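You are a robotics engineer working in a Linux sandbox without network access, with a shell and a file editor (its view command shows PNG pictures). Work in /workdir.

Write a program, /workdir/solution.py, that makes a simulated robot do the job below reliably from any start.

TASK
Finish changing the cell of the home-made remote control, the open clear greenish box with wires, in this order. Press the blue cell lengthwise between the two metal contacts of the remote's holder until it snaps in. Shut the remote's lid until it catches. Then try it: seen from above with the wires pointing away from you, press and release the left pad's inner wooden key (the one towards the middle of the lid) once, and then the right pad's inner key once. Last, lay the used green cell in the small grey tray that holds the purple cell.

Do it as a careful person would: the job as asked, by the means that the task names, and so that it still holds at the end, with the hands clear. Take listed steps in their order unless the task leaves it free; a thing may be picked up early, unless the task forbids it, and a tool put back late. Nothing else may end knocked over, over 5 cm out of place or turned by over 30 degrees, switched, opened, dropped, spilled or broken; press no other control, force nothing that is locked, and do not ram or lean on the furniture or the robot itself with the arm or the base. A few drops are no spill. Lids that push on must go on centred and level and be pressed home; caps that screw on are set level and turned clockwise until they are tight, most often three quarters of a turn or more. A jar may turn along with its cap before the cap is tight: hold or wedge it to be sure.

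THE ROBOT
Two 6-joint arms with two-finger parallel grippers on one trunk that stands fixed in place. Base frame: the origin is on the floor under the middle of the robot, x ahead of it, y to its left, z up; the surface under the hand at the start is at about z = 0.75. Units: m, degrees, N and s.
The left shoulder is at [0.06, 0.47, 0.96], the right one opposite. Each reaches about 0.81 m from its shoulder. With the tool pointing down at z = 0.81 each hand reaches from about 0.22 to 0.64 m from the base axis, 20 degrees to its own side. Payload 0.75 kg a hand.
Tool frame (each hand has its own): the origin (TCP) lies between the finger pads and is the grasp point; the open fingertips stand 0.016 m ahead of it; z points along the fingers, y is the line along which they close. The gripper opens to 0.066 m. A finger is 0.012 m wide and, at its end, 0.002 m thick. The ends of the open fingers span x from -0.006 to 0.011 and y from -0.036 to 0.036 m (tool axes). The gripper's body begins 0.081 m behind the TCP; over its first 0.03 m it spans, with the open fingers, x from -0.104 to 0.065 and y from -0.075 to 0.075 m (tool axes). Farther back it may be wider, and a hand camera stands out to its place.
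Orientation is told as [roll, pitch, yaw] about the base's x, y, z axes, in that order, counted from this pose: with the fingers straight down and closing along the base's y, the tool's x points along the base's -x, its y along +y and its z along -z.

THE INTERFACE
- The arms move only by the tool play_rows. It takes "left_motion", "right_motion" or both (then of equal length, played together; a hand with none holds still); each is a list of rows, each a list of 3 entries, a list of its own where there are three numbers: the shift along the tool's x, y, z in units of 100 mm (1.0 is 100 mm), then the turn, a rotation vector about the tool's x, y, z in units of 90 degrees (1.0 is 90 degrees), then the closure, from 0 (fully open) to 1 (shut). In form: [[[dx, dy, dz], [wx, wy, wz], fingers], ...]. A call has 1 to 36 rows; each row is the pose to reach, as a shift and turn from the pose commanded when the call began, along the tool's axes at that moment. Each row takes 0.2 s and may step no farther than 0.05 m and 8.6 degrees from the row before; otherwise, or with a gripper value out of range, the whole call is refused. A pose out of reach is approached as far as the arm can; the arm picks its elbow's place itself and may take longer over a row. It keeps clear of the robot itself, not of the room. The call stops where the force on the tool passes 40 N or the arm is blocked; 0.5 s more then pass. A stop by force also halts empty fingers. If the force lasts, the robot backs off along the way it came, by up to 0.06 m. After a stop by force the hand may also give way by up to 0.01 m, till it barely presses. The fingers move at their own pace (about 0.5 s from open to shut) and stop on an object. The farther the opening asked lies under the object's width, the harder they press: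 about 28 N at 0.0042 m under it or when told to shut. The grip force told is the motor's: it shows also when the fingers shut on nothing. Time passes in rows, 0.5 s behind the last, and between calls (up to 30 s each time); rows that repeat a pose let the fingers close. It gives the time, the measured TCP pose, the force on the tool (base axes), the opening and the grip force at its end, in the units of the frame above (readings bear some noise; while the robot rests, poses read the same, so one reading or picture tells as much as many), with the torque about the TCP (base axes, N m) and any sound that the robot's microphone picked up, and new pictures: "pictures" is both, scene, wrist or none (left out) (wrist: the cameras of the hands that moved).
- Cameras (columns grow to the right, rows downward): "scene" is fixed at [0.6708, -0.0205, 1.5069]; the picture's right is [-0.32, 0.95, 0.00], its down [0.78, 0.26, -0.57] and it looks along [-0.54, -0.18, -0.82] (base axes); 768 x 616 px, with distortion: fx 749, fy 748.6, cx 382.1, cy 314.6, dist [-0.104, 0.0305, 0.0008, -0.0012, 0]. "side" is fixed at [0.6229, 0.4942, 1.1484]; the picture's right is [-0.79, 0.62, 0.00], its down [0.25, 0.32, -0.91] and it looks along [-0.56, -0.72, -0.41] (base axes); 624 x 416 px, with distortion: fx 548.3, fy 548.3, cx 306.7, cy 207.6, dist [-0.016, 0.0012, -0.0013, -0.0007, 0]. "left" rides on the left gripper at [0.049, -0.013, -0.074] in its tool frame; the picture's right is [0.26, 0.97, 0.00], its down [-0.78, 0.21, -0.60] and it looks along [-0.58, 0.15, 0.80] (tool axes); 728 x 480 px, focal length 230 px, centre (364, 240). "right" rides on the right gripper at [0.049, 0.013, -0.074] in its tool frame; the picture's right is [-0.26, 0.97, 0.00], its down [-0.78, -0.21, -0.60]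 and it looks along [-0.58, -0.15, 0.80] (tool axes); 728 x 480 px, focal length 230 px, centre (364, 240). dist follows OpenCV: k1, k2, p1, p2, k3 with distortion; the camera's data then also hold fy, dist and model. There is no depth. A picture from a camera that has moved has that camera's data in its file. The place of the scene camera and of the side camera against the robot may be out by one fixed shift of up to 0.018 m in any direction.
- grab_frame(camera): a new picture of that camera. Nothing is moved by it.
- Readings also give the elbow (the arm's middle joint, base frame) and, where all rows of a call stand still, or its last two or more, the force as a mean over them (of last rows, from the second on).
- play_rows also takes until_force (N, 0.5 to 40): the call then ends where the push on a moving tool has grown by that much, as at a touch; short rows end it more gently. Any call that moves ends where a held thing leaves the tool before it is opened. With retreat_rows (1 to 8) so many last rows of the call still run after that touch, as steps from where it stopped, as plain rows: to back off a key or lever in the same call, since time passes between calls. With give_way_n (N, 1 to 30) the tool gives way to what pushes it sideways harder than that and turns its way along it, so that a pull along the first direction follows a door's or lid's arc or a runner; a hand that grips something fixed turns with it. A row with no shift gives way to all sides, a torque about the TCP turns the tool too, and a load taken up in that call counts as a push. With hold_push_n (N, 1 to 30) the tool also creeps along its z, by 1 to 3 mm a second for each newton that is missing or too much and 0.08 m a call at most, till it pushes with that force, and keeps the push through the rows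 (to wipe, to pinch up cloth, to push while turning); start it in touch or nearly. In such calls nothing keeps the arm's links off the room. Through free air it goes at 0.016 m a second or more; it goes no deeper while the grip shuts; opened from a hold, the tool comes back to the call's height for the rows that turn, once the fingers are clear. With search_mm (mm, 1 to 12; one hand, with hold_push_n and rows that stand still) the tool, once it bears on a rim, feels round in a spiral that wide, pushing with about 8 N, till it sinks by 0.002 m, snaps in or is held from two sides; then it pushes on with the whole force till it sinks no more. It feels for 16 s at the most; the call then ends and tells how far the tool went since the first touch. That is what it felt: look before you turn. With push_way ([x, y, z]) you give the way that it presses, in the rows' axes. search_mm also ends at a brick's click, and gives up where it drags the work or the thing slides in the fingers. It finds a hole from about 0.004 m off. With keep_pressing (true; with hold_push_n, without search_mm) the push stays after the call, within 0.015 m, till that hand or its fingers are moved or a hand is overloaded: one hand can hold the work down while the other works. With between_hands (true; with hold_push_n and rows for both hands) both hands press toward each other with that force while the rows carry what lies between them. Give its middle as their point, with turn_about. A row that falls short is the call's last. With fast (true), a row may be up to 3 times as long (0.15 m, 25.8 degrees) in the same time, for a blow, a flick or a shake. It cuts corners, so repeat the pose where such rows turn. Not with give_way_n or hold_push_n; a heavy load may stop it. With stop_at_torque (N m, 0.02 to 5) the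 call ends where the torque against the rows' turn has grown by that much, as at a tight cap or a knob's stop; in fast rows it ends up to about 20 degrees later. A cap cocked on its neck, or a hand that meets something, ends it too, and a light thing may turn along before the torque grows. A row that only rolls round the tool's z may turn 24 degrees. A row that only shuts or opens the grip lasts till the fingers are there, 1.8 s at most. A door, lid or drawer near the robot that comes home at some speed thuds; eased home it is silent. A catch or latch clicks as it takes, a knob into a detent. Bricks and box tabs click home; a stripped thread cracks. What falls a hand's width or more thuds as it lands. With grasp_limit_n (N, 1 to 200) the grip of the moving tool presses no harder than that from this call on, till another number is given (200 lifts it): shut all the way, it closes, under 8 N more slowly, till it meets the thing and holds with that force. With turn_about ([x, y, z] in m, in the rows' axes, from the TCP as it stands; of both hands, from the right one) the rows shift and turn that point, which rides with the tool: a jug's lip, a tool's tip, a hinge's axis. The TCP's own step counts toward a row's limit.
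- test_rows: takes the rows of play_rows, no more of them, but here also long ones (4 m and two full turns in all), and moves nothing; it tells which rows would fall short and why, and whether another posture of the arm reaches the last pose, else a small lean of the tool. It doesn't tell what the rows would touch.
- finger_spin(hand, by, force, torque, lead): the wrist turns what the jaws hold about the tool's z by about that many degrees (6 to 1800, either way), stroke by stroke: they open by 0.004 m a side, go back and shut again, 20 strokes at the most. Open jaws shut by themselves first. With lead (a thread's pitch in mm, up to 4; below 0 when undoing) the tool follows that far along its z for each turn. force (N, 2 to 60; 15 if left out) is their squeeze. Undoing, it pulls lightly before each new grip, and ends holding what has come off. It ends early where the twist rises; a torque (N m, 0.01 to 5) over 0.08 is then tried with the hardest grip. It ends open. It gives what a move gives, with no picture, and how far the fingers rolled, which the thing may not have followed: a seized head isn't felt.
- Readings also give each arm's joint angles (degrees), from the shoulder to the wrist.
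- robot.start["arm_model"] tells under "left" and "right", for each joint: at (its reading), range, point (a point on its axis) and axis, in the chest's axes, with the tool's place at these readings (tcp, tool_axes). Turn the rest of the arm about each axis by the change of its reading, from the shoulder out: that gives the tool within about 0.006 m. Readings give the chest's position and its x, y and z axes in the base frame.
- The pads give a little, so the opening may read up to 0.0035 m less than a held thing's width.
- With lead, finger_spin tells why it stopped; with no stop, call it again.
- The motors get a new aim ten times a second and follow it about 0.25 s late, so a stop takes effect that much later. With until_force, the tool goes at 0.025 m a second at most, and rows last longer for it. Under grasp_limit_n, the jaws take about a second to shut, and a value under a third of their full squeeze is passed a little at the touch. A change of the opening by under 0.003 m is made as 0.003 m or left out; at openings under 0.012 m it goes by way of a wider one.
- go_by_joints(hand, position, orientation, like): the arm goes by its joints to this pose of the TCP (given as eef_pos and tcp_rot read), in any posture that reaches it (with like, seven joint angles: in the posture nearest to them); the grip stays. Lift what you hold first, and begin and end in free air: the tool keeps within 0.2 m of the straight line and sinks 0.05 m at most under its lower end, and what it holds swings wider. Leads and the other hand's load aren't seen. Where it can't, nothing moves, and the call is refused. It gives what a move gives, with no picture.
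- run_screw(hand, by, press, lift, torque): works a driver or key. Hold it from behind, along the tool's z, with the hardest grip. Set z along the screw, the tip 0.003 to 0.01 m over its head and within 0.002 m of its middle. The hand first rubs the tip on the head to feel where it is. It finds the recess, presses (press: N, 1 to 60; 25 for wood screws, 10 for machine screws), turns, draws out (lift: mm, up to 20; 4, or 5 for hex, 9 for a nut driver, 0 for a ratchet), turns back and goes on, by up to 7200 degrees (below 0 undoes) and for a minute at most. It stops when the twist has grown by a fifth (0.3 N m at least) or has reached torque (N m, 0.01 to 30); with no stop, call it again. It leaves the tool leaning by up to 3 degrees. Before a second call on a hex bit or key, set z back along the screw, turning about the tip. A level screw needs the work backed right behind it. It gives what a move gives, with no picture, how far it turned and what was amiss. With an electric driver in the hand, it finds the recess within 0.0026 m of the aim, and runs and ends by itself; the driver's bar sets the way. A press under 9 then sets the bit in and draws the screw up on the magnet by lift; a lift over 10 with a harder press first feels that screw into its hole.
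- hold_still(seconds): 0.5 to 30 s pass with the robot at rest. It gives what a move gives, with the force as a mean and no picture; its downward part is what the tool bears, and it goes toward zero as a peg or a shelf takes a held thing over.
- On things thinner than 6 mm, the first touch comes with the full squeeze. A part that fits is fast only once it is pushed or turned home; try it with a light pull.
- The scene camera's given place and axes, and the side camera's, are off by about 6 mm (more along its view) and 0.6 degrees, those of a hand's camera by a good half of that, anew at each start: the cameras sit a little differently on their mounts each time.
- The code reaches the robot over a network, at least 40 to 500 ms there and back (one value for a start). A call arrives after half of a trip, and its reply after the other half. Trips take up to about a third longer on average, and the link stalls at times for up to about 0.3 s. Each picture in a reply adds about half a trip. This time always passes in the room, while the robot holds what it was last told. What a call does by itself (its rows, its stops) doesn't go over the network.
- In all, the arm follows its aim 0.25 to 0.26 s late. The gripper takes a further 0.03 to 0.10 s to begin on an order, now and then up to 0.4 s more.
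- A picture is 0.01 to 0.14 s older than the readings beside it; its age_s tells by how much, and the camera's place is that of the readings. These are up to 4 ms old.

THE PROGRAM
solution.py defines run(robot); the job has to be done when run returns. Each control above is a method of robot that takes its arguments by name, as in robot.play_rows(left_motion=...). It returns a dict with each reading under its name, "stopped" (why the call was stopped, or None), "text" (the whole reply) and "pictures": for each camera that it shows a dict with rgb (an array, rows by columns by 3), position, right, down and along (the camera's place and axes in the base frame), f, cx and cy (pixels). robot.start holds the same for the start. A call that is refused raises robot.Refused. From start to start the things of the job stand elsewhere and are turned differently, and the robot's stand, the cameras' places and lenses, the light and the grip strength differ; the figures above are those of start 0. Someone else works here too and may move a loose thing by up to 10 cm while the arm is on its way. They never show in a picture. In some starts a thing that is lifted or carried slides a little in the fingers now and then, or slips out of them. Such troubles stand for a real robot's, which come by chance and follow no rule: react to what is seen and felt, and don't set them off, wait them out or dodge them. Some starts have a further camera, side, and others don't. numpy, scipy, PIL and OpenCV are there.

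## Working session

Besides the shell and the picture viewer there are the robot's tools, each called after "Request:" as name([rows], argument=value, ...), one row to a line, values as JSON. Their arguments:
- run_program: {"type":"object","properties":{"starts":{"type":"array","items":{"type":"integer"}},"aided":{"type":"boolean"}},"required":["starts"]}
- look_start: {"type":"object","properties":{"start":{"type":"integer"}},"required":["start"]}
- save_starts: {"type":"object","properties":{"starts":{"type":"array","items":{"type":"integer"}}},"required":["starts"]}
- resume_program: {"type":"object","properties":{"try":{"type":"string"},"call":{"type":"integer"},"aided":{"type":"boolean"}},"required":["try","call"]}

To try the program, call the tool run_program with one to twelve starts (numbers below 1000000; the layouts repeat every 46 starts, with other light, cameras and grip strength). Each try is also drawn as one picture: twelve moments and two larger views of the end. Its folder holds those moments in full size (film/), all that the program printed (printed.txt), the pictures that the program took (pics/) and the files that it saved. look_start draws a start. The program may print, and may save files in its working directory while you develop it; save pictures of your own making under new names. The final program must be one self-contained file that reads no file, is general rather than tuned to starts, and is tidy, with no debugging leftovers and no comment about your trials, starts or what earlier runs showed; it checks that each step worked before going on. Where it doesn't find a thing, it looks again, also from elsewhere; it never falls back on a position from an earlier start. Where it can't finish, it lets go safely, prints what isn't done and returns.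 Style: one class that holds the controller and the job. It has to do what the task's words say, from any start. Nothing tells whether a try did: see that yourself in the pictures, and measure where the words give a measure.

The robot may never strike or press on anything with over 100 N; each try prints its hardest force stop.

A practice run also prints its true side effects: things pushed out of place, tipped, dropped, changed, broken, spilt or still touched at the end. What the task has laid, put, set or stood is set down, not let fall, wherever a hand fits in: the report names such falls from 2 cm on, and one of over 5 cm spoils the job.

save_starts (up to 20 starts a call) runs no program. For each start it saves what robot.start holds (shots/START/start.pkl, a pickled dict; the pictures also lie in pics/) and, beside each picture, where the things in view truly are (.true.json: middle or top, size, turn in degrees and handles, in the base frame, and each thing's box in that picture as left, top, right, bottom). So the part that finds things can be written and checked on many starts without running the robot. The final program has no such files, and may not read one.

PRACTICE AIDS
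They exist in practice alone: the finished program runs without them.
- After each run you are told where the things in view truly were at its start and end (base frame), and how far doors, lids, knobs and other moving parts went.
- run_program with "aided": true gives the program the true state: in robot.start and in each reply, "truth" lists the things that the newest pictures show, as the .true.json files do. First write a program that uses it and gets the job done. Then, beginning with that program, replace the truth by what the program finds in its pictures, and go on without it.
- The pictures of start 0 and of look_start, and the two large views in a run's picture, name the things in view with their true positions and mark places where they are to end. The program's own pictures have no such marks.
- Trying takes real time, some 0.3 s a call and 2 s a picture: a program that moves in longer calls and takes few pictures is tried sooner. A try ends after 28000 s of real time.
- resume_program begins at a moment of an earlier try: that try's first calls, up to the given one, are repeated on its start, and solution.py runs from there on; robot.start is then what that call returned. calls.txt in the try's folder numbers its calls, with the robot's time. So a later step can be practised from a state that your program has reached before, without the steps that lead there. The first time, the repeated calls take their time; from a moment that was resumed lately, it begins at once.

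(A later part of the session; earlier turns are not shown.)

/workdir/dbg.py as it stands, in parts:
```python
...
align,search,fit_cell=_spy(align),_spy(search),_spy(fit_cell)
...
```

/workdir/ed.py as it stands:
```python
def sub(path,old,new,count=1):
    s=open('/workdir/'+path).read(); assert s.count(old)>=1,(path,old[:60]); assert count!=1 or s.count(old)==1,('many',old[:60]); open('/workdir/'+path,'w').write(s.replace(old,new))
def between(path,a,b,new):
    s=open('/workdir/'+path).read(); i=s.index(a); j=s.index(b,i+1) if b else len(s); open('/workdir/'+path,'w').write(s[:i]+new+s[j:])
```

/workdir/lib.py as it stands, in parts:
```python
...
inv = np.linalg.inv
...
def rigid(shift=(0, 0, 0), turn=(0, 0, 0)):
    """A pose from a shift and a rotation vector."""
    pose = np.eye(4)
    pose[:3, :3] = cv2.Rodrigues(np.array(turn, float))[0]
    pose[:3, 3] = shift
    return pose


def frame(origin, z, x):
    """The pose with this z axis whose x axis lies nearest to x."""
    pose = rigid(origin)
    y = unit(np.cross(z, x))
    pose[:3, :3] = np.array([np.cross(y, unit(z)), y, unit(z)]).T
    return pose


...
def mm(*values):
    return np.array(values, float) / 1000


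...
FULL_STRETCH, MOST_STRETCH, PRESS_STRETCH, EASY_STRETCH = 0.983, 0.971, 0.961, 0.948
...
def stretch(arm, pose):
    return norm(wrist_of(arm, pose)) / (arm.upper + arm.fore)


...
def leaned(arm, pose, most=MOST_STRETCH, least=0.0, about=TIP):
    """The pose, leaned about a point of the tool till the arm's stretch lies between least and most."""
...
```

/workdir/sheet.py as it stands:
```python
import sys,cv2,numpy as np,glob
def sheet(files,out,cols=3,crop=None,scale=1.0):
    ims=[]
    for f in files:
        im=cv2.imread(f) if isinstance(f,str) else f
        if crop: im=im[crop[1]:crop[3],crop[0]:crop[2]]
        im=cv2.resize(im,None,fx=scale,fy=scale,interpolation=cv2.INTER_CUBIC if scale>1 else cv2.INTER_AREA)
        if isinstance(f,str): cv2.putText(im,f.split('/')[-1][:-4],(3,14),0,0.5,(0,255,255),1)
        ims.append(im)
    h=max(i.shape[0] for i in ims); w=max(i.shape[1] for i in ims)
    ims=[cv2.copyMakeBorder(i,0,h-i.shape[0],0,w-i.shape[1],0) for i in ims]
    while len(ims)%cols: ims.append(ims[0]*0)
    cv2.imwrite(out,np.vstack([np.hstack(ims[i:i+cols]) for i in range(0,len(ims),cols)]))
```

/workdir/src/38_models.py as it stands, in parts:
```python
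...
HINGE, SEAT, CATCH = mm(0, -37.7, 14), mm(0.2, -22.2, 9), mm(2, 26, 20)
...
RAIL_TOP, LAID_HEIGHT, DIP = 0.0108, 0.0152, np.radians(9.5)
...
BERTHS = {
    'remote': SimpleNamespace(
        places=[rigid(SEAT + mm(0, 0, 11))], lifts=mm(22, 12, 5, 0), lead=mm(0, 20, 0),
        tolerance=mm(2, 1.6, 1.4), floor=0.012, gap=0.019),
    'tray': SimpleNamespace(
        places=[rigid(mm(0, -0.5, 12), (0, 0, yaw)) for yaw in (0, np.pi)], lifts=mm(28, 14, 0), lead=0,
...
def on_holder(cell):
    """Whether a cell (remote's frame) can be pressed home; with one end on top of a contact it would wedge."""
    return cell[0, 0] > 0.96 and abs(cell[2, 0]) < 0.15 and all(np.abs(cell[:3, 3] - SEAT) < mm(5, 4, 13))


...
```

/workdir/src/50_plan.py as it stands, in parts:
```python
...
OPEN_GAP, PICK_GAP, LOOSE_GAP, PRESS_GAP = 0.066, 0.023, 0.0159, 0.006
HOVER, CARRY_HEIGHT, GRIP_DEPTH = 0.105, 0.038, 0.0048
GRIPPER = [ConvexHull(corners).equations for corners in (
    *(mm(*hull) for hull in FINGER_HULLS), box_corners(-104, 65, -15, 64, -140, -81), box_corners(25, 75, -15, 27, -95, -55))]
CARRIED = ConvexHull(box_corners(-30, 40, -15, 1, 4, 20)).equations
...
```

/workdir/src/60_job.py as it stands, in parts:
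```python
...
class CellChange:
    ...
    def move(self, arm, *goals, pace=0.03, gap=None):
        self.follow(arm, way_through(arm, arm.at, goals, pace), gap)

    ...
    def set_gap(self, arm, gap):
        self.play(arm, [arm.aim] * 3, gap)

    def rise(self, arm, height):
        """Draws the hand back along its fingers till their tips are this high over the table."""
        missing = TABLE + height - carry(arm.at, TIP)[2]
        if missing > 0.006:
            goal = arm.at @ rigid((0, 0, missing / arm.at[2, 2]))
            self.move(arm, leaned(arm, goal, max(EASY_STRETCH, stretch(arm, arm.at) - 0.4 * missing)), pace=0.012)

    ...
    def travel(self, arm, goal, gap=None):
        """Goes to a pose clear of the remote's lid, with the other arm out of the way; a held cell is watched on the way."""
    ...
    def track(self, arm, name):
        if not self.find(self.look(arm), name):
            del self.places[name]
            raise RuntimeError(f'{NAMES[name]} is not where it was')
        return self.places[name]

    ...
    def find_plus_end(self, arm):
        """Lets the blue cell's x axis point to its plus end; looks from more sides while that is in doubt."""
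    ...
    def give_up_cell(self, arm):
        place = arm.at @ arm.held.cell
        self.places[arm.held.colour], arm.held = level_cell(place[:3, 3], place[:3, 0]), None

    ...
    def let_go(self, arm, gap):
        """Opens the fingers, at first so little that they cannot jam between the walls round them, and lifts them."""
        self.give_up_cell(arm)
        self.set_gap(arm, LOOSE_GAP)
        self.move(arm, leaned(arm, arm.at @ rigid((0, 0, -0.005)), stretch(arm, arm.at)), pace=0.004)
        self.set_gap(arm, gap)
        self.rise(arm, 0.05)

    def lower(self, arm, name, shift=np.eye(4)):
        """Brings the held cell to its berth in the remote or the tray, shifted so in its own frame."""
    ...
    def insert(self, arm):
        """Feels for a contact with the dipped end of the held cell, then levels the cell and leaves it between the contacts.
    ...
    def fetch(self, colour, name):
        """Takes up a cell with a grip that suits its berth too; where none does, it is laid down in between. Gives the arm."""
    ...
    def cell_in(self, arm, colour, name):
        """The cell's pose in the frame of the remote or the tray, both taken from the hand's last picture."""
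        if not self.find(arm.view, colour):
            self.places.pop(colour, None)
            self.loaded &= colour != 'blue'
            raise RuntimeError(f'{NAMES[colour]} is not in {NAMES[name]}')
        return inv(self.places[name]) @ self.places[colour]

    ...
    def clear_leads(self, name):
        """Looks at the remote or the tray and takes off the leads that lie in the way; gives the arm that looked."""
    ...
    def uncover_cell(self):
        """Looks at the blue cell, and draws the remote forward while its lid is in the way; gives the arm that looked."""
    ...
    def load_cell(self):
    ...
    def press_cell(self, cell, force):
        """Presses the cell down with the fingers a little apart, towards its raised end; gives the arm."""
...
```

```bash
cd /workdir; sed -n 360,701p src/60_job.py
```

```text
    def let_go(self, arm, gap):
        """Opens the fingers, at first so little that they cannot jam between the walls round them, and lifts them."""
        self.give_up_cell(arm)
        self.set_gap(arm, LOOSE_GAP)
        self.move(arm, leaned(arm, arm.at @ rigid((0, 0, -0.005)), stretch(arm, arm.at)), pace=0.004)
        self.set_gap(arm, gap)
        self.rise(arm, 0.05)

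    def lower(self, arm, name, shift=np.eye(4)):
        """Brings the held cell to its berth in the remote or the tray, shifted so in its own frame."""
        berth, obstacles, grip = BERTHS[name], self.obstacles(), inv(arm.held.cell)
        (cost, roll), target = min(((easiest_roll(arm, self.places[name] @ place, grip, berth.gap, obstacles), place @ shift)
                                    for place in berth.places), key=lambda one: one[0])
        spare = max(0, berth.floor - fingertips(holding(target, grip, roll), arm.opening)[:, 2].min())

        def goal(lift):
            aside = rigid(np.multiply(berth.lead, lift > 0.02) + np.array([0, 0, spare]))
            pose = self.places[name] @ aside @ holding(target, rigid((0, 0, lift)) @ inv(arm.held.cell), roll)
            if lift < 0.02 and strain(arm, pose) > cost + 25:
                raise RuntimeError(f'{NAMES[name]} has moved out of reach for this grip')
            return leaned(arm, pose, about=arm.held.cell[:3, 3])

        self.approach(arm, name, goal, berth.lifts, berth.tolerance)

    def insert(self, arm):
        """Feels for a contact with the dipped end of the held cell, then levels the cell and leaves it between the contacts.

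        The end nearer to the shoulder is dipped, so that levelling takes the arm outward.
        """
        higher = 0.0
        for _ in range(5):
            way = np.sign(carry(inv(self.places['remote']), arm.shoulder)[0])
            self.lower(arm, 'remote', rigid((-way * 0.005, 0, higher), (0, way * DIP, 0)))
            grip = arm.held.cell
            cell = met = self.feel_for_contact(arm, grip, way)
            past = way * (met[0, 3] - SEAT[0])
            if not -0.0033 < past < 0.006:
                higher -= 0.0013 * np.sign(past)
                continue
            for _ in range(3):
                cell = self.shift_cell(arm, grip, way * 0.0025, LAID_HEIGHT, cell[2, 0] + way * 0.015)
                if abs(cell[2, 0]) < 0.06 and cell[2, 3] < met[2, 3] - 0.0015:
                    break
            if abs(cell[0, 3] - met[0, 3]) < 0.0025:
                return self.let_go(arm, BERTHS['remote'].gap)
        raise RuntimeError('the blue cell did not go between the contacts')

    def feel_for_contact(self, arm, grip, way):
        """Swings the held cell along the holder by steps till the remote stops it or goes along; gives its pose there."""
        cell = first = inv(self.places['remote']) @ arm.at @ grip
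        step = gained = 0.0035
        while gained > 0.4 * step and way * (cell[0, 3] - SEAT[0]) < 0.006:
            before, cell = cell, self.shift_cell(arm, grip, way * step, first[2, 3], -way * step / arm.hand)
            gained = way * (cell[0, 3] - before[0, 3])
        return cell

    def shift_cell(self, arm, grip, slide, height, turn):
        """Slides the held cell along the holder, lowers it to a height and turns it; gives its new pose in the remote."""
        hand = inv(self.places['remote']) @ arm.at
        middle = carry(hand, grip[:3, 3])
        goal = rigid((slide, 0.6 * (SEAT[1] - middle[1]), 0)) @ turned(hand, (0, turn, 0), middle)
        drop = min(middle[2] - height, fingertips(goal, arm.opening)[:, 2].min() - RAIL_TOP)
        goal = self.places['remote'] @ rigid((0, 0, -max(drop, 0))) @ goal
        span = np.clip(stretch(arm, goal), stretch(arm, arm.at), FULL_STRETCH)
        self.follow(arm, fine_way(arm, arm.at, goal, span, 0.0015, np.inf))
        return inv(self.track(arm, 'remote')) @ arm.at @ grip

    def free_spot(self, view, level, arms):
        """A bare place on the table that these arms reach well."""
        points, seen, taken = bare_table(view, level)
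        room = cKDTree(np.vstack([points[taken | ~seen], self.obstacles()])[:, :2]).query(points[:, :2])[0]
        far = np.max([norm(points[:, :2] - arm.shoulder[:2], axis=1) for arm in arms], axis=0)
        cost = (np.maximum(0, 0.055 - room) / 0.01) ** 2 + (np.maximum(0, far - 0.54) / 0.03) ** 2
        cost += (np.maximum(0, 0.3 - points[:, 0]) / 0.02) ** 2 + norm(points - view.pose[:3, 3], axis=1)
        return points[cost.argmin()]

    def set_down(self, arm, place):
        """Lays the held cell on the table."""
        grip = inv(arm.held.cell if arm.held.firm else arm.held.first)
        roll = easiest_roll(arm, place, grip, PICK_GAP, self.obstacles())[1]
        above, near, down = (reachable(arm, rigid((0, 0, lift)) @ holding(place, grip, roll), MOST_STRETCH)
                             for lift in (CARRY_HEIGHT, 0.012, -0.003))
        self.travel(arm, above)
        self.look(arm)
        self.move(arm, near, pace=0.008)
        self.play(arm, [pose_of(arm, q) for q in aims_for(arm, way_between(arm, arm.at, down, 0.003) + [down])[0]])
        self.let_go(arm, 0.03)

    def fetch(self, colour, name):
        """Takes up a cell with a grip that suits its berth too; where none does, it is laid down in between. Gives the arm."""
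        berths = [self.places[name] @ place for place in BERTHS[name].places]
        here = self.awkwardness([self.places[colour]], self.pick_gap(colour))
        there = self.awkwardness(berths, BERTHS[name].gap)
        if (here + there).min() > here.min() + there.min() + 2.5:
            first, second = self.arms[here.min(1).argmin()], self.arms[there.min(1).argmin()]
            for arm in self.arms:
                self.park(arm)
            spot = self.free_spot(self.grab('scene'), TABLE, (first, second))
            swing = np.subtract(*(np.arctan2(*(point - second.shoulder)[1::-1]) for point in (spot, berths[0][:3, 3])))
            spot = level_cell((*spot[:2], self.places[colour][2, 3]), carry(rigid(turn=(0, 0, swing)), berths[0][:3, 0] * (1, 1, 0)))
            self.set_down(self.pick(colour, here + self.awkwardness([spot], PICK_GAP)), spot)
            here = self.awkwardness([self.places[colour]], PICK_GAP)
        return self.pick(colour, here + there)

    def cell_in(self, arm, colour, name):
        """The cell's pose in the frame of the remote or the tray, both taken from the hand's last picture."""
        if not self.find(arm.view, colour):
            self.places.pop(colour, None)
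            self.loaded &= colour != 'blue'
            raise RuntimeError(f'{NAMES[colour]} is not in {NAMES[name]}')
        return inv(self.places[name]) @ self.places[colour]

    # ------------------------------------------------------------ making room

    def clear_leads(self, name):
        """Looks at the remote or the tray and takes off the leads that lie in the way; gives the arm that looked."""
        for left in range(3, -1, -1):
            arm = self.inspect(name)
            crossings = leads_over(arm.view, self.places[name], CLEARINGS[name].ridges)
            if len(crossings) < 2 or not left:
                return arm
            self.pull_lead(name, crossings)

    def pull_lead(self, name, crossings):
        """Pinches a lead between its crossings and leaves it beside the thing."""
        clearing = CLEARINGS[name]
        middle = (crossings.min(0) + crossings.max(0)) / 2
        way = unit(middle - clearing.source)
        across = np.cross((0, 0, 1), way)
        spread = np.ptp(crossings @ across)
        gap = min(spread + 0.022, clearing.gap)
        grip = (middle - clearing.inward * spread * way) * (1, 1, 0) + (0, 0, clearing.height)
        arm, side = self.handiest(name, [grip, grip + 0.06 * way], across)

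        def goal(lift, out=0.0):
            pose = leaned(arm, self.places[name] @ tip_at(grip + out * way + (0, 0, lift), side))
            low = fingertips(inv(self.places[name]) @ pose, gap)[:, 2].min()
            return rigid((clearing.height + lift - low) * self.places[name][:3, 2]) @ pose

        self.approach(arm, name, goal, (0.06, 0.03, 0.012, 0), mm(4, 4, 1), gap)
        self.set_gap(arm, 0)
        self.move(arm, goal(0.012), goal(0.012, 0.06), goal(0.004, 0.065), pace=0.006)
        self.set_gap(arm, 0.02)
        self.rise(arm, HOVER)

    def uncover_cell(self):
        """Looks at the blue cell, and draws the remote forward while its lid is in the way; gives the arm that looked."""
        for left in range(2, -1, -1):
            arm, cell = self.inspect('blue'), self.places['blue']
            under = self.pick_gap('blue') == PICK_GAP and norm((cell[:3, 3] - self.lid_middle())[:2]) < 0.07
            if not (left and under and self.awkwardness([cell], PICK_GAP).min() > 3):
                return arm
            arm, side = self.handiest('remote', [SEAT])

            def goal(lift, ahead=0.0):
                return leaned(arm, self.places['remote'] @ tip_at(SEAT + (0, ahead, lift - 0.003), side))

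            self.approach(arm, 'remote', goal, (0.06, 0.03, 0.012, 0), mm(5, 3, 2), 0)
            self.move(arm, goal(0, 0.035), goal(0, 0.03), pace=0.004)
            self.rise(arm, HOVER)
            self.inspect('remote')

    # ------------------------------------------------------------ the steps of the job

    def load_cell(self):
        arm = self.clear_leads('remote')
        if not self.loaded:
            self.find_plus_end(self.uncover_cell())
            arm = self.fetch('blue', 'remote')
            self.insert(arm)
            self.loaded = True
        cell = self.measure_cell(arm)
        for force in (12, 17, 22, 27):
            if on_holder(cell) and not ('snap' in self.heard and cell[2, 3] < SEAT[2] + 0.003):
                cell = self.measure_cell(self.press_cell(cell, force))
        if not on_holder(cell) or cell[2, 3] > SEAT[2] + (0.003 if 'snap' in self.heard else 0.0013):
            self.loaded = False
            raise RuntimeError('the blue cell did not snap in' if on_holder(cell) else 'the blue cell lies askew on the holder')

    def measure_cell(self, arm):
        """The blue cell's pose in the remote, from two pictures taken side by side."""
        views = []
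        for shift, gap in ((mm(0, 4, 20), 0.025), (mm(0, 50, 0), 0)):
            back = rigid(self.places['remote'][:3, :3] @ shift) @ arm.at @ rigid((-0.01, 0, 0))
            self.move(arm, reachable(arm, back), pace=0.012, gap=gap)
            place = self.track(arm, 'remote')
            views.append(SimpleNamespace(**{**vars(arm.view), 'pose': inv(place) @ arm.view.pose}))
            if len(views) == 1:
                cell = self.cell_in(arm, 'blue', 'remote')
        sight = cell[:3, 3] - views[0].pose[:3, 3]
        cell[:3, 3] += sight * (SEAT[2] + 0.004 - cell[2, 3]) / sight[2]
        return fit_cell(views, 'blue', cell, (0.003, 0.003, 0.006, 0.2, 0.05))[0]

    def press_cell(self, cell, force):
        """Presses the cell down with the fingers a little apart, towards its raised end; gives the arm."""
        raised = np.clip(cell[2, 0] * np.sign(cell[0, 0]) * 0.2, -0.014, 0.014)
        seat = rigid(SEAT + (raised, 0, 0))
        grips = [rigid((0, 0, GRIP_DEPTH + 0.006)) @ grip for grip in GRIPS if abs(carry(grip, TIP)[0]) < 0.005]
        costs = self.awkwardness([self.places['remote'] @ seat], PRESS_GAP, grips)
        costs += [[0.5 * arm.parked + 0.1 * norm(rotvec(inv(arm.at) @ self.places['remote'] @ grip)) for grip in grips] for arm in self.arms]
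        index, choice = np.unravel_index(costs.argmin(), costs.shape)
        arm, grip = self.arms[index], grips[choice]
        roll = easiest_roll(arm, self.places['remote'] @ seat, grip, PRESS_GAP, self.obstacles())[1]

        def goal(lift):
            return leaned(arm, self.places['remote'] @ rigid((0, 0, lift)) @ holding(seat, grip, roll), PRESS_STRETCH)

        self.approach(arm, 'remote', goal, (0.035, 0.022, 0.013), mm(4, 1.5, 4), PRESS_GAP)
        self.push(arm, goal(0), force)
        return arm

    def shut_lid(self):
        if self.lid == LID_OPEN:
            self.clear_leads('remote')
        else:
            self.inspect('remote')
        arm, side = self.handiest('remote', [lid_point(LID_OPEN, 0.06, 0.01), CATCH])
        if self.lid == LID_OPEN:
            self.raise_lid(arm, side)
        if self.lid > 0.1:
            self.swing_lid(arm, side)
        for force in (10, 16, 22):
            heard = self.press(arm, side, CATCH, force)
            self.lid = 0.0
            if 'click' in heard:
                self.rise(arm, 0.06)
                self.track(arm, 'remote')
                return
        raise RuntimeError('the lid did not catch')

    def raise_lid(self, arm, side):
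        """Stands the lid up between both fingers, since a push from behind would only slide the light remote along."""
        end = self.places['remote'] @ lid_pose(np.radians(80)) @ tip_at(HINGE + mm(2, 36, 3), side, (0, -1, 0))
        hand = inv(self.places['remote']) @ leaned(arm, end, PRESS_STRETCH)
        forward = hand[:3, 1] * np.sign(hand[1, 1])

        def straddle(angle, lift=0.0):
            inner, outer = lid_point(angle, 0.036, 0.002), lid_point(angle, LID_DEPTH, LID_THICKNESS)
            gap = (inner - outer) @ forward
            point = inner - gap / 2 * forward - lift * hand[:3, 2] + 0.008 * hand[0, 2] * np.array([1, 0, 0])
            return leaned(arm, self.places['remote'] @ tip_at(point, hand[:3, 0], hand[:3, 2])), max(gap, LID_THICKNESS) + 0.002

        self.approach(arm, 'remote', lambda lift: straddle(LID_OPEN, lift)[0], (0.065, 0.035, 0), mm(4, 5, 5), 0.052)
        for angle in np.linspace(LID_OPEN, np.arctan2(-hand[2, 2], -hand[1, 2]), 6):
            pose, gap = straddle(angle)
            self.move(arm, pose, pace=0.004, gap=gap)
        self.lid = np.radians(95)
        self.set_gap(arm, 0.035)
        self.rise(arm, HOVER)

    def swing_lid(self, arm, side):
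        """Pushes the lid along its arc with the shut fingers."""
        def behind(angle, lift=0.0):
            point = lid_point(np.radians(angle), 0.06, 0.01) + (0, 0, lift)
            return leaned(arm, self.places['remote'] @ tip_at(point, side), PRESS_STRETCH)

        start = self.track(arm, 'remote')
        self.move(arm, behind(135, 0.055), gap=0)
        self.move(arm, behind(135), pace=0.012)
        for first, last in ((125, 75), (68, 45), (38, 14)):
            self.move(arm, *(behind(angle) for angle in np.linspace(first, last, 5)), pace=0.006)
            self.lid = np.radians(last)
            if norm(self.track(arm, 'remote')[:3, 3] - start[:3, 3]) > 0.02:
                self.lid = LID_OPEN
                raise RuntimeError('the remote slid along instead of shutting')
        self.lid = np.radians(5)

    def press(self, arm, side, point, force):
        """Presses a point of the lid with the shut fingers and releases it; gives what was heard."""
        def goal(lift):
            place = self.places['remote']
            pose = leaned(arm, place @ tip_at(point + (0, 0, lift), side), PRESS_STRETCH)
            corners = fingertips(pose, 0)
            weights = np.exp(-(corners - corners[0]) @ place[:3, 2] / 0.001)
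            return rigid(carry(pose, TIP) - weights @ corners / weights.sum()) @ pose

        self.approach(arm, 'remote', goal, (0.04, 0.022, 0.011), mm(2.5, 2.5, 5), 0)
        return self.push(arm, goal(0), force)

    def try_key(self, pad):
        if 'remote' not in self.places:
            self.inspect('remote')
        arm, side = self.handiest('remote', list(INNER_KEYS.values()))
        for force in (8, 12, 16):
            if 'click' in self.press(arm, side, INNER_KEYS[pad], force):
                return
        raise RuntimeError('the key did not click')

    def store_cell(self):
        self.clear_leads('tray')
        self.inspect('green')
        arm = self.fetch('green', 'tray')
        self.lower(arm, 'tray')
        self.let_go(arm, BERTHS['tray'].gap)
        self.set_gap(arm, OPEN_GAP)
        self.track(arm, 'tray')
        if any(np.abs(self.cell_in(arm, 'green', 'tray')[:3, 3]) > mm(18, 30, 19)):
            raise RuntimeError('the green cell does not lie in the tray')

    def prepare(self):
        for arm in self.arms:
            self.take_over(arm)
            self.calibrate(arm)
            self.park(arm)

    def recover(self):
        """Lays down what is still held and lifts the hands."""
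        for arm in self.arms:
            if arm.held and arm.opening > 0.009:
                self.set_down(arm, self.rests[arm.held.colour])
            arm.held = None
            self.rise(arm, HOVER)

    def attempt(self, step):
        """Tries a step several times; gives the last setback if it never worked."""
        for again in range(TRIES):
            try:
                if again:
                    self.recover()
                return step()
            except (RuntimeError, ValueError, LookupError, cv2.error, self.robot.Refused) as error:
                setback = str(error)
                print(f'Setback: {setback}.')
        return setback

    def run(self):
        steps = [('get the arms ready', self.prepare),
                 ('press the blue cell into the holder', self.load_cell),
                 ('shut the lid', self.shut_lid),
                 ("press the left pad's inner key", lambda: self.try_key('left')),
                 ("press the right pad's inner key", lambda: self.try_key('right')),
                 ('lay the green cell in the tray', self.store_cell)]
        while steps and self.attempt(steps[0][1]) is None:
            steps.pop(0)
        self.attempt(self.recover)
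        for arm in self.arms:
            self.attempt(lambda: self.park(arm))
        print('Not done: ' + '; '.join(name for name, _ in steps) + '.' if steps else 'The job is done.')


def run(robot):
    CellChange(robot).run()
```

```bash
cd /workdir; cat dbg.py x1.py build.sh dg.sh seg.sh q1.py show.py s4.py res.py ed.py
```

```text
import pickle,sys,time,traceback,os
np.set_printoptions(precision=1,suppress=True,linewidth=200)
class Dbg(CellChange):
    def __init__(self,robot):
        self.pics=[]; self.calls=[]; self.truth={}; self.f=open('log.txt','w'); self.stack=[]; self.t=0; self.t0=time.time(); self.moving='blue'
        super().__init__(robot); self.note(robot.start)
    @property
    def tag(self): return self.stack[-1] if self.stack else ''
    def say(self,*a): print(*a,file=self.f,flush=True)
    def note(self,reply):
        for t in reply.get('truth') or []:
            n=t['name']
            if n=='lithium cell':
                c=np.array(t['centre']); known={k:norm(c-self.truth[k]['centre']) for k in ('blue','green','purple') if k in self.truth}
                n=next((k for k,d in known.items() if d<0.003),None)
                if n is None and 'purple' not in self.truth and t['tilt']>5 and c[1]>0.03 and abs(t['yaw']+89)<3 and c[2]<0.765: n='purple'
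                if n is None: n='blue' if ('blue' not in self.truth and t['yaw']==-90) else 'green' if 'green' not in self.truth else self.moving
            if 'centre' in t: self.truth[n]=t
    def read(self,reply):
        super().read(reply); self.t=reply['t']
        self.calls.append(dict(tag=self.tag,t=reply['t'],arms={a.name:(a.at,getattr(a,'aim',None),a.opening) for a in self.arms},r={k:v for k,v in reply.items() if k not in('pictures','truth','arm_model')}))
        extra=[k for k in reply if not k.startswith(('left_','right_','chest','arm_model')) and k not in('t','stopped','text','pictures','truth') and 'joints allow' not in k]
        if reply.get('stopped') or extra: self.say('  !!',reply['t'],reply.get('stopped'),{k:reply[k] for k in extra})
        return reply
    def grab(self,camera):
        reply=self.robot.grab_frame(camera=camera); self.note(reply); v=view_of(reply['pictures'][camera])
        if reply.get('heard'): self.say('  !! heard at grab',reply['heard'])
        v.cam=camera; v.tag=self.tag; v.truth=dict(self.truth); v.n=len(self.pics); v.found={}; v.lid=self.lid; v.loaded=self.loaded; v.known=dict(self.places); v.t=self.t
        for a in self.arms:
            if a.name==camera: v.mount=a.mount; v.opening=a.opening; v.held=a.held and dict(vars(a.held))
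        self.pics.append(v); return v
    def follow(self,arm,goals,*a,**k):
        super().follow(arm,goals,*a,**k); g=goals[-1]; e=(arm.at[:3,3]-g[:3,3])*1e3
        if norm(e)>3 or VERBOSE or self.tag in('insert',): self.say('     move',arm.name,self.t,len(goals),'err',e,'str %.3f'%stretch(arm,g),'lean %.0f'%np.degrees(np.arccos(-g[2,2])))
    def true_of(self,name):
        t=self.truth.get({'remote':'remote control','tray':'cell tray'}.get(name,name))
        if t is None: return None
        return rigid(t['centre'] if name in HUES else [*t['centre'][:2],t['foot_top_z'][0]],[0,0,np.radians(t['yaw'])])
    def find(self,view,name):
        known=self.places.get(name); t0=time.time(); del SCORES[:]; ok=super().find(view,name); o=f'   {view.n} {view.cam} {name} {SCORES[:1]+SCORES[1:][-1:]} {time.time()-t0:.1f}s'
        if not ok: self.say(o,'NOT FOUND'); return ok
        P=view.found[name]=self.places[name]; T=self.true_of(name)
        if known is not None: o+=f' d{(P[:3,3]-known[:3,3])*1e3}'
        else: o+=f' at{P[:3,3]*1e3}'
        if T is not None and (known is None or norm(P[:3,3]-T[:3,3])>.025): o+=f' vs true{(P[:3,3]-T[:3,3])*1e3}'
        if hasattr(view,'tool'):
            o+=f' tip{carry(inv(P)@view.tool,TIP)*1e3}'
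            h=next(a.held for a in self.arms if a.name==view.cam)
            if h and name not in HUES:
                C=inv(P)@view.tool@h.cell; o+=f' cell{C[:3,3]*1e3} {C[1:3,0]*57.3}'
                if T is not None and h.colour in self.truth: o+=f" true{carry(inv(T),self.truth[h.colour]['centre'])*1e3}"
        if name=='remote' and T is not None and 'remote control lid' in self.truth: o+=f" lid {self.truth['remote control lid']['now']:.0f} rc {np.round(T[:2,3]*1e3).astype(int)} {self.truth['remote control']['yaw']:.0f}"
        self.say(o); return ok
    def check_grip(self,arm,view):
        self.moving=arm.held.colour; del SCORES[:]; super().check_grip(arm,view); c=view.inhand=arm.held.cell
        if VERBOSE or len(SCORES)>1 or self.tag=='pick': self.say('     held',view.n,SCORES,arm.opening,(c[:3,3]-TIP)*1e3,'%.1f'%(c[2,0]*57.3),'taken',(arm.held.taken[:3,3]-TIP)*1e3,'%.1f'%(arm.held.taken[2,0]*57.3))
    def cell_in(self,arm,colour,name):
        C=super().cell_in(arm,colour,name); T=self.true_of(name)
        self.say('   cell_in',C[:3,3]*1e3,C[:3,0]*57.3,*(('true',carry(inv(T),self.truth[colour]['centre'])*1e3,self.truth[colour]['tilt']) if T is not None and colour in self.truth else ())); return C
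    def measure_cell(self,arm):
        C=super().measure_cell(arm); self.say('   measured',SCORES[-1],C[:3,3]*1e3,C[:3,0]*57.3); return C
    def push(self,arm,contact,force):
        h=super().push(arm,contact,force); self.say('   push',force,repr(h),'lean %.0f'%np.degrees(np.arccos(-contact[2,2]))); return h
    def pick(self,colour,costs):
        i,k=np.unravel_index(costs.argmin(),costs.shape); g=GRIPS[k]; self.moving=colour
        c,r=easiest_roll(self.arms[i],self.places[colour],g,PICK_GAP,self.obstacles())
        self.say('   plan',HANDS[i],'total %.1f here %.1f'%(costs.min(),c),'side',np.sign(g[0,0]),'off %.0f pitch %.0f roll %.0f'%(carry(g,TIP)[0]*1e3,g[0,2]*57.3,r*57.3))
        return super().pick(colour,costs)
    def attempt(self,step):
        def logged():
            try: return step()
            except Exception as e:
                self.say('SETBACK',self.t,repr(e))
                if not isinstance(e,RuntimeError): self.say(traceback.format_exc())
                raise
        return super().attempt(logged)
    def save(self):
        for v in self.pics: v.rgb=cv2.imencode('.png',v.rgb.astype(np.uint8))[1]; v.free=cv2.imencode('.png',v.free.astype(np.uint8))[1]
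        pickle.dump(dict(pics=self.pics,calls=self.calls,arms=self.arms),open('log.pkl','wb'))
VERBOSE=False
SCORES=[]
def _spy(f):
    def g(*a,**k):
        r=f(*a,**k); SCORES.append(round(float(r[1]),2)); return r
    return g
align,search,fit_cell=_spy(align),_spy(search),_spy(fit_cell)
def _wrap(name):
    inner=getattr(Dbg,name)
    def method(self,*a,**k):
        self.stack.append(name); self.say(' '*(len(self.stack)-1)+name,*[x if isinstance(x,(str,int,float)) else x.name for x in a if isinstance(x,(str,int,float,SimpleNamespace))],'t=%.0f/%.0f'%(self.t,time.time()-self.t0))
        try: return inner(self,*a,**k)
        finally: self.stack.pop()
    setattr(Dbg,name,method)
for _n in 'pull_lead uncover_cell calibrate survey inspect find_plus_end pick lower insert let_go set_down press_cell raise_lid swing_lid press try_key recover'.split(): _wrap(_n)
_gl=groove_lead
def groove_lead(view,cell):
    r=_gl(view,cell); J.say('     groove',view.n,'axis',cell[:2,0],'%.2f'%r); return r
def run(robot):
    global J
    J=Dbg(robot)
    try: main(J) if 'main' in globals() else J.run()
    finally: J.say('END',J.t,round(time.time()-J.t0),len(J.pics)); J.save()
_sc=Dbg.shift_cell
def shift_cell(self,arm,grip,slide,height,turn):
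    c=_sc(self,arm,grip,slide,height,turn); T=self.true_of('remote'); tr=carry(inv(T),self.truth['blue']['centre'])*1e3 if T is not None and 'blue' in self.truth else np.zeros(3)
    self.say('   HELD%+.1f'%(slide*1e3),'%.1f,%.1f,%.1f'%tuple((c[:3,3]-(0,SEAT[1],0))*1e3),'%.0fd'%(c[2,0]*57.3),'tip%.0f'%(1e3*fingertips(inv(self.places['remote'])@arm.at,arm.opening)[:,2].min()),'T%.1f,%.0f'%(tr[0],tr[2])); return c
Dbg.shift_cell=shift_cell
_lo=leads_over
def leads_over(*a):
    r=_lo(*a)
    if len(r): J.say('   LEADS',len(r),r.min(0)[:2]*1e3,r.max(0)[:2]*1e3)
    return r
#!/bin/bash
cd /workdir; cat src/*.py > lib.py; if [ -n "$1" ]; then cat lib.py "$@" > solution.py; else cp lib.py solution.py; fi; python -m py_compile solution.py
python lg.py $1 "${2:-HELD|measured|push (12|17|22|27) |SETBACK|END|LEADS|!!.*force|Error}" | sed -E 's/stopped in row [0-9]* \([a-z]* hand\): the force on the tool passed its limit at ([0-9]+) N[^;]*/F\1 /g; s/RuntimeError//g; s/measured ([0-9.]+) \[ ?/M\1[/g; s/HELD//g; s/ lean / L/g' | cut -c1-${3:-1300}
# seg.sh RUN from-regex count
grep -v "stops so far" runs/$1/log.txt | grep -m1 -A$3 -E "$2" | sed -E 's/ +/ /g; s/\[ /[/g; s/ [0-9.]+s / /; s/(left|right) //' | cut -c1-${4:-125}
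from show import *
L=load(sys.argv[1]); t0,t1=float(sys.argv[2]),float(sys.argv[3]); name=sys.argv[4]
arm=next(a for a in L['arms'] if a.name==name)
for c in L['calls']:
    if t0<=c['t']<=t1:
        at,aim,op=c['arms'][name]; r=c['r']
        print('%.1f'%c['t'],c['tag'][:9],'tip',carry(at,TIP)*1e3,'op%.0f'%(op*1e3),'q',np.degrees(joints_of(arm,at)).round().astype(int),'str%.3f'%stretch(arm,at),'F',np.round(r[name+'_force']).astype(int),'STOP' if r['stopped'] else '')
from lib import *
import pickle,sys,glob
from sheet import sheet
np.set_printoptions(precision=1,suppress=True,linewidth=200)
def load(run):
    L=pickle.load(open((glob.glob(f'runs/{run}/log.pkl') or glob.glob(f'runs/{run}*/log.pkl'))[0],'rb'))
    for v in L['pics']:
        if v.rgb.ndim<3: v.rgb=cv2.imdecode(v.rgb,-1); v.free=cv2.imdecode(v.free,-1)
        v.rgb=v.rgb.astype(np.float32); v.free=v.free.astype(np.float32)
    return L
def pic(v,crop=None,k=2,cell=True,pts=None):
    x0,y0,x1,y1=crop or (0,0,*v.rgb.shape[1::-1]); x0=max(x0,0); y0=max(y0,0)
    im=cv2.resize(np.ascontiguousarray(v.rgb[y0:y1,x0:x1,::-1]).astype(np.uint8),None,fx=k,fy=k,interpolation=cv2.INTER_CUBIC)
    P=[]
    if cell:
        for C in [c for n,c in getattr(v,'found',{}).items() if n in HUES]+([v.tool@v.inhand] if hasattr(v,'inhand') else []): P+=list(cell_outline(v,inv(v.pose)@C)[0])
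        for n,T in getattr(v,'found',{}).items():
            if n not in HUES: P+=list(project(v,carry(inv(v.pose)@T,mm(*rim_of(-49.4,47.9,-36.9,32.6,14)) if n=='remote' else mm(*rim_of(-42,42,-37,37,14)))))
    if pts is not None: P+=list(project(v,carry(inv(v.pose),pts)))
    for p in P:
        ok=sample(v.free,p[None])[0]>.99
        cv2.circle(im,tuple(((p-[x0,y0]+.5)*k-.5).round().astype(int).tolist()),1,(0,255,255) if ok else (0,0,255),-1)
    cv2.putText(im,f'{v.n} {v.tag}',(3,14),0,.5,(255,255,255),1)
    return im
if __name__=='__main__':
    P=load(sys.argv[1])['pics']; ns=[int(a) for a in sys.argv[2:]]
    sheet([pic(P[n],(130,40,600,400) if P[n].cam in HANDS else None,1.1 if P[n].cam in HANDS else .66) for n in ns],'v/a.png',min(3,len(ns)))
from show import *
import json,glob
from geo import truth
def things(s):
    T={}
    for f in glob.glob(f'shots/{s}/pics/*.true.json'):
        d=json.load(open(f)); d=d if isinstance(d,list) else d.get('things',d)
        for t in d:
            n=t['name']
            if n=='lithium cell': n='purple' if t['centre'][2]>.759 and t['centre'][1]>0.03 and abs(t['yaw']+89)<3 else 'blue' if t['yaw']==-90 and t['centre'][1]<0 else 'green'
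            if 'centre' in t: T[n]=t
    return T
def ctl(s):
    J=CellChange(SimpleNamespace(start=pickle.load(open(f'shots/{s}/start.pkl','rb')))); T=things(s)
    for n,k in (('remote','remote control'),('tray','cell tray'),('blue','blue'),('green','green')):
        if k in T: t=T[k]; J.places[n]=rigid(t['centre'] if n in HUES else [*t['centre'][:2],t['foot_top_z'][0]],[0,0,np.radians(t['yaw'])])
    if 'blue' not in J.places and 'tray' in J.places: J.places['blue']=rigid(J.places['tray'][:3,3]*(1,1,0)+(-.04,-.27,.757),(0,0,-np.pi/2))
    return J
if __name__=='__main__':
  for s in (0,5,7,9,10,11,13,14,19,21,22,25,29,30,33,34,36,38):
    J=ctl(s); P=J.places
    if 'blue' not in P: print(s,'no blue'); continue
    here=J.awkwardness([P['blue']],PICK_GAP); there=J.awkwardness([P['remote']@p for p in BERTHS['remote'].places],.019)
    J.lid=0; g=J.awkwardness([P['green']],PICK_GAP).min() if 'green' in P else -1
    print(s,'blue in R',carry(inv(P['remote']),P['blue'][:3,3])[:2].__mul__(1e3).round(),'here %.1f there %.1f both %.1f green %.1f'%(here.min(),there.min(),(here+there).min(),g),end=' | ' if s%2==0 else '\n')

def resumed(robot,run,loaded,lid=LID_OPEN):
    """controller for a resumed try: camera mounts and lags from the earlier run's log"""
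    global J
    now=robot.start; s=int(run.split('start')[-1]); L=pickle.load(open(f'/workdir/runs/{run}/log.pkl','rb'))
    fake=SimpleNamespace(start=pickle.load(open(f'/workdir/shots/{s}/start.pkl','rb')))
    J=Dbg(fake); J.robot=robot; J.read(now); J.loaded=loaded; J.lid=lid
    v=[v for v in L['pics'] if v.t<=now['t']+.01][-1]; J.places={**v.known,**v.found}; J.truth=dict(v.truth)
    for a,b in zip(J.arms,L['arms']):
        a.mount,a.lag=b.mount,b.lag; a.closure=1-a.opening/OPEN_GAP; a.parked=abs(a.at[1,3])>.4
        if v.cam==a.name and v.held: a.held=SimpleNamespace(**v.held); a.closure=1
        J.take_over(a)
    J.hand=next((a for a in J.arms if a.name==v.cam),None)
    return J
def run(robot):
    t=round(robot.start['t'])
    try: scenario(robot,t)
    finally: J.say('END',J.t); J.save()
def sub(path,old,new,count=1):
    s=open('/workdir/'+path).read(); assert s.count(old)>=1,(path,old[:60]); assert count!=1 or s.count(old)==1,('many',old[:60]); open('/workdir/'+path,'w').write(s.replace(old,new))
def between(path,a,b,new):
    s=open('/workdir/'+path).read(); i=s.index(a); j=s.index(b,i+1) if b else len(s); open('/workdir/'+path,'w').write(s[:i]+new+s[j:])
```

```bash
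cd /workdir; cp -r src old/src_ctx7
python - <<'E'
from ed import *
sub('src/38_models.py',"places=[rigid(SEAT + mm(0, 0, 11))]","places=[rigid(SEAT + mm(0, 0, 12.7))]")
sub('src/60_job.py',"""            if abs(cell[0, 3] - met[0, 3]) < 0.0025:
                return self.let_go(arm, BERTHS['remote'].gap)
""","""            if cell[2, 3] > LAID_HEIGHT + 0.0045:
                higher += 0.0008
            elif abs(cell[0, 3] - met[0, 3]) < 0.0025:
                return self.let_go(arm)
""")
sub('src/60_job.py',"""            self.let_go(arm, BERTHS['remote'].gap)
            raise RuntimeError('the cell sticks""","""            self.let_go(arm)
            raise RuntimeError('the cell sticks""")
between('src/60_job.py',"    def let_go(","    def lower(",'''    def let_go(self, arm, gap=LOOSE_GAP):
        """Opens the fingers, by default so little that they cannot jam between the walls round them, and lifts them."""
        self.give_up_cell(arm)
        self.set_gap(arm, gap)
        self.move(arm, leaned(arm, arm.at @ rigid((0, 0, -0.008)), stretch(arm, arm.at)), pace=0.004)
        self.rise(arm, 0.05)

''')
sub('src/60_job.py',"self.let_go(arm, 0.03)","self.let_go(arm, PICK_GAP)")
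sub('src/60_job.py',"self.let_go(arm, BERTHS['tray'].gap)","self.let_go(arm)")
between('src/60_job.py',"    def load_cell(","    def press_cell(",'''    def load_cell(self):
        arm = self.clear_leads('remote')
        if not self.loaded:
            self.find_plus_end(self.uncover_cell())
            arm = self.fetch('blue', 'remote')
            self.insert(arm)
            self.loaded = True
        for force in (12, 17, 22, 27, None):
            if 'snap' in self.heard:
                return
            cell = self.measure_cell(arm)
            if not (on_holder(cell) and force):
                break
            arm = self.press_cell(cell, force)
        if not on_holder(cell) or cell[2, 3] > SEAT[2] + 0.0013:
            self.loaded = False
            raise RuntimeError('the blue cell did not snap in' if on_holder(cell) else 'the blue cell lies askew on the holder')

    def measure_cell(self, arm):
        """The blue cell's pose in the remote, from two pictures taken side by side."""
        views, side = [], (np.sign(self.places['remote'][:3, 0] @ arm.at[:3, 0]), 0, 0)
        for aside in mm(4, 54):
            pose = self.places['remote'] @ frame(SEAT + (0, aside, 0), (0, 0, -1), side) @ rigid(-IN_SIGHT)
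            self.travel(arm, leaned(arm, pose, EASY_STRETCH, about=IN_SIGHT), 0 if views else 0.025)
            place = self.track(arm, 'remote')
            views.append(SimpleNamespace(**{**vars(arm.view), 'pose': inv(place) @ arm.view.pose}))
            if len(views) == 1:
                cell = self.cell_in(arm, 'blue', 'remote')
        sight = cell[:3, 3] - views[0].pose[:3, 3]
        cell[:3, 3] += sight * (SEAT[2] + 0.004 - cell[2, 3]) / sight[2]
        return fit_cell(views, 'blue', cell, (0.003, 0.003, 0.006, 0.2, 0.05))[0]

''')
sub('src/50_plan.py',"HOVER, CARRY_HEIGHT, GRIP_DEPTH = 0.105, 0.038, 0.0048\n","HOVER, CARRY_HEIGHT, GRIP_DEPTH = 0.105, 0.038, 0.0048\nIN_SIGHT = mm(30, 0, 58)  # a point of the tool's frame that its camera sees well\n")
E
./build.sh dbg.py x1.py; grep -n "tray" runs/020_start30/log.txt | sed -E 's/ +/ /g' | cut -c1-170 | head -40
```

```text
98:inspect tray t=160/154
99: survey tray t=160/154
101: 50 scene tray [0.77, 0.82] 0.7s at[401.3 53.7 769.8] vs true[11.3 3.7 19.8]
102: 51 left tray [0.09, 0.83] 0.8s d[-24.1 -5. -12.8] tip[16. 16. 98.2]
104:pull_lead tray t=172/161
105: 52 left tray [0.66] 0.1s d[ 1.9 4.9 -1.6] tip[29.3 4.3 69.8]
107: 53 left tray [0.61] 0.1s d[3. 1. 0.] tip[27.1 7.3 43.3]
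108: 54 left tray [0.59] 0.1s d[2.2 0.4 0.4] tip[23.9 8. 20.4]
109: 55 left tray [0.61] 0.1s d[ 0.9 -0.9 -0.3] tip[24.7 9. 10.8]
112:inspect tray t=198/192
113: 56 left tray [0.24, 0.62] 0.8s d[33.5 17. 16.7] vs true[28.8 22.2 22.2] tip[17.9 35.1 83. ]
115:pull_lead tray t=201/195
117: 57 right tray [0.06, 0.58] 0.8s d[22.2 -9.4 -6.5] vs true[51. 12.8 15.8] tip[-17.7 5.5 73. ]
118: 58 right tray [0.2, 0.43] 0.8s NOT FOUND
119:SETBACK 217.5 RuntimeError('the tray is not where it was')
122:inspect tray t=221/205
123: survey tray t=221/205
125: 59 scene tray [0.6, 0.56] 0.7s at[394.8 35.1 746.2] vs true[ 4.8 -13.9 -3.8]
126: 60 left tray [-0.04, 0.68] 0.8s d[-16.2 13. 20.6] tip[32.5 36.3 82.8]
142:lower left tray t=268/233
145: 70 left tray [0.11, 0.59] 0.8s d[ 3.6 22. -31.2] vs true[ -7.7 21. -14.4] tip[ -0.7 -20.6 65. ] cell[ -0.9 -22.4 70.3] [ 6.7 -18.3] true[ 13. -21. 55.]
146: 71 left tray [0.2, 0.63] 0.8s d[ 1.3 -10.3 19.7] tip[-0.1 4.2 12.3] cell[ 3.8 5.1 16.2] [ 4.8 26.7] true[-6. 0. 20.]
149: 72 left tray [0.23, 0.52] 0.9s d[ 7.3 12.1 -15.8] vs true[ 0.8 22.9 -10.5] tip[ 11.8 -10.6 51.9] cell[ 13.2 -11.3 57.2] [-6.3 -3.6] true[ -5. -19. 46.]
150: 73 left tray [0.23, 0.51] 0.9s d[ 1.5 -8.2 14.1] tip[-15.8 -6.4 20.9] cell[-15. -7.7 26.3] [13.1 -5.7] true[-19. -6. 27.]
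152: 74 left tray [0.04, 0.48] 0.8s NOT FOUND
153:SETBACK 288.5 RuntimeError('the tray is not where it was')
159:inspect tray t=307/270
160: survey tray t=307/270
162: 78 scene tray [0.6, 0.56] 0.7s at[394.8 34.9 746. ] vs true[ 4.8 -14.1 -4. ]
163: 79 left tray [-0.03, 0.69] 0.8s d[-15.7 12.9 21.2] tip[31.3 35.1 79.8]
177:lower left tray t=352/297
178: 88 left tray [0.12, 0.6] 0.8s d[ 3.7 24.3 -32.4] vs true[ -7.3 23.2 -15.3] tip[ 0.8 -20.5 66. ] cell[ -1.2 -23. 72.7] [ 8.3 -20.8] true[ 15. -20. 55.]
179: 89 left tray [0.22, 0.67] 0.8s d[ 0.9 -11.9 19.5] tip[-1.2 4. 10.8] cell[ 3. 5.5 16.5] [ 3.2 27.5] true[-7. 0. 19.]
180: 90 left tray [0.22, 0.53] 1.0s d[ 8.1 12.2 -16.7] vs true[ 1.7 23.5 -12.4] tip[ 11.6 -12.6 50.7] cell[ 12.2 -14. 57.9] [-4.7 -4.6] true[ -3. -20. 43.]
181: 91 left tray [0.25, 0.54] 0.8s d[ 0.7 -9.2 15.7] tip[-13.5 -2.7 17.9] cell[-13.2 -4.4 25.1] [12.6 -1.8] true[-18. -3. 24.]
182: 92 left tray [0.2, 0.77] 0.8s d[ -6.1 -10.3 7.1] tip[-8.5 7.9 28. ] cell[-6.8 8. 35.1] [-8.1 5.4] true[-12. 4. 38.]
183: 93 left tray [0.41] 0.1s d[ 0.4 2.6 -4.1] tip[ 2.9 -2.5 23.8] cell[ 3.9 -3. 31.3] [0. 0.3] true[ 0. -5. 32.]
184: 94 left tray [0.43] 0.1s d[ 2.6 -0.4 -0.1] tip[ 0.2 -3.2 7.5] cell[ 1.1 -3.9 15. ] [-0.1 -1.3] true[ 0. -4. 15.]
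186: 95 left tray [0.44] 0.1s d[ 0.3 -1.1 0.6] tip[ 0.4 -2.9 6.6] cell[ 1.4 -3.5 14. ] [ 0.1 -0.8] true[-1. -4. 14.]
188: 96 left tray [0.31, 0.52] 0.8s d[-3.2 -2.5 -4.6] tip[-6.4 -0.3 51.9]
```

```bash
cd /workdir; python show.py 020_start30 51 55 56 57 60 70 71 72 93
```

```text
(no output)
```

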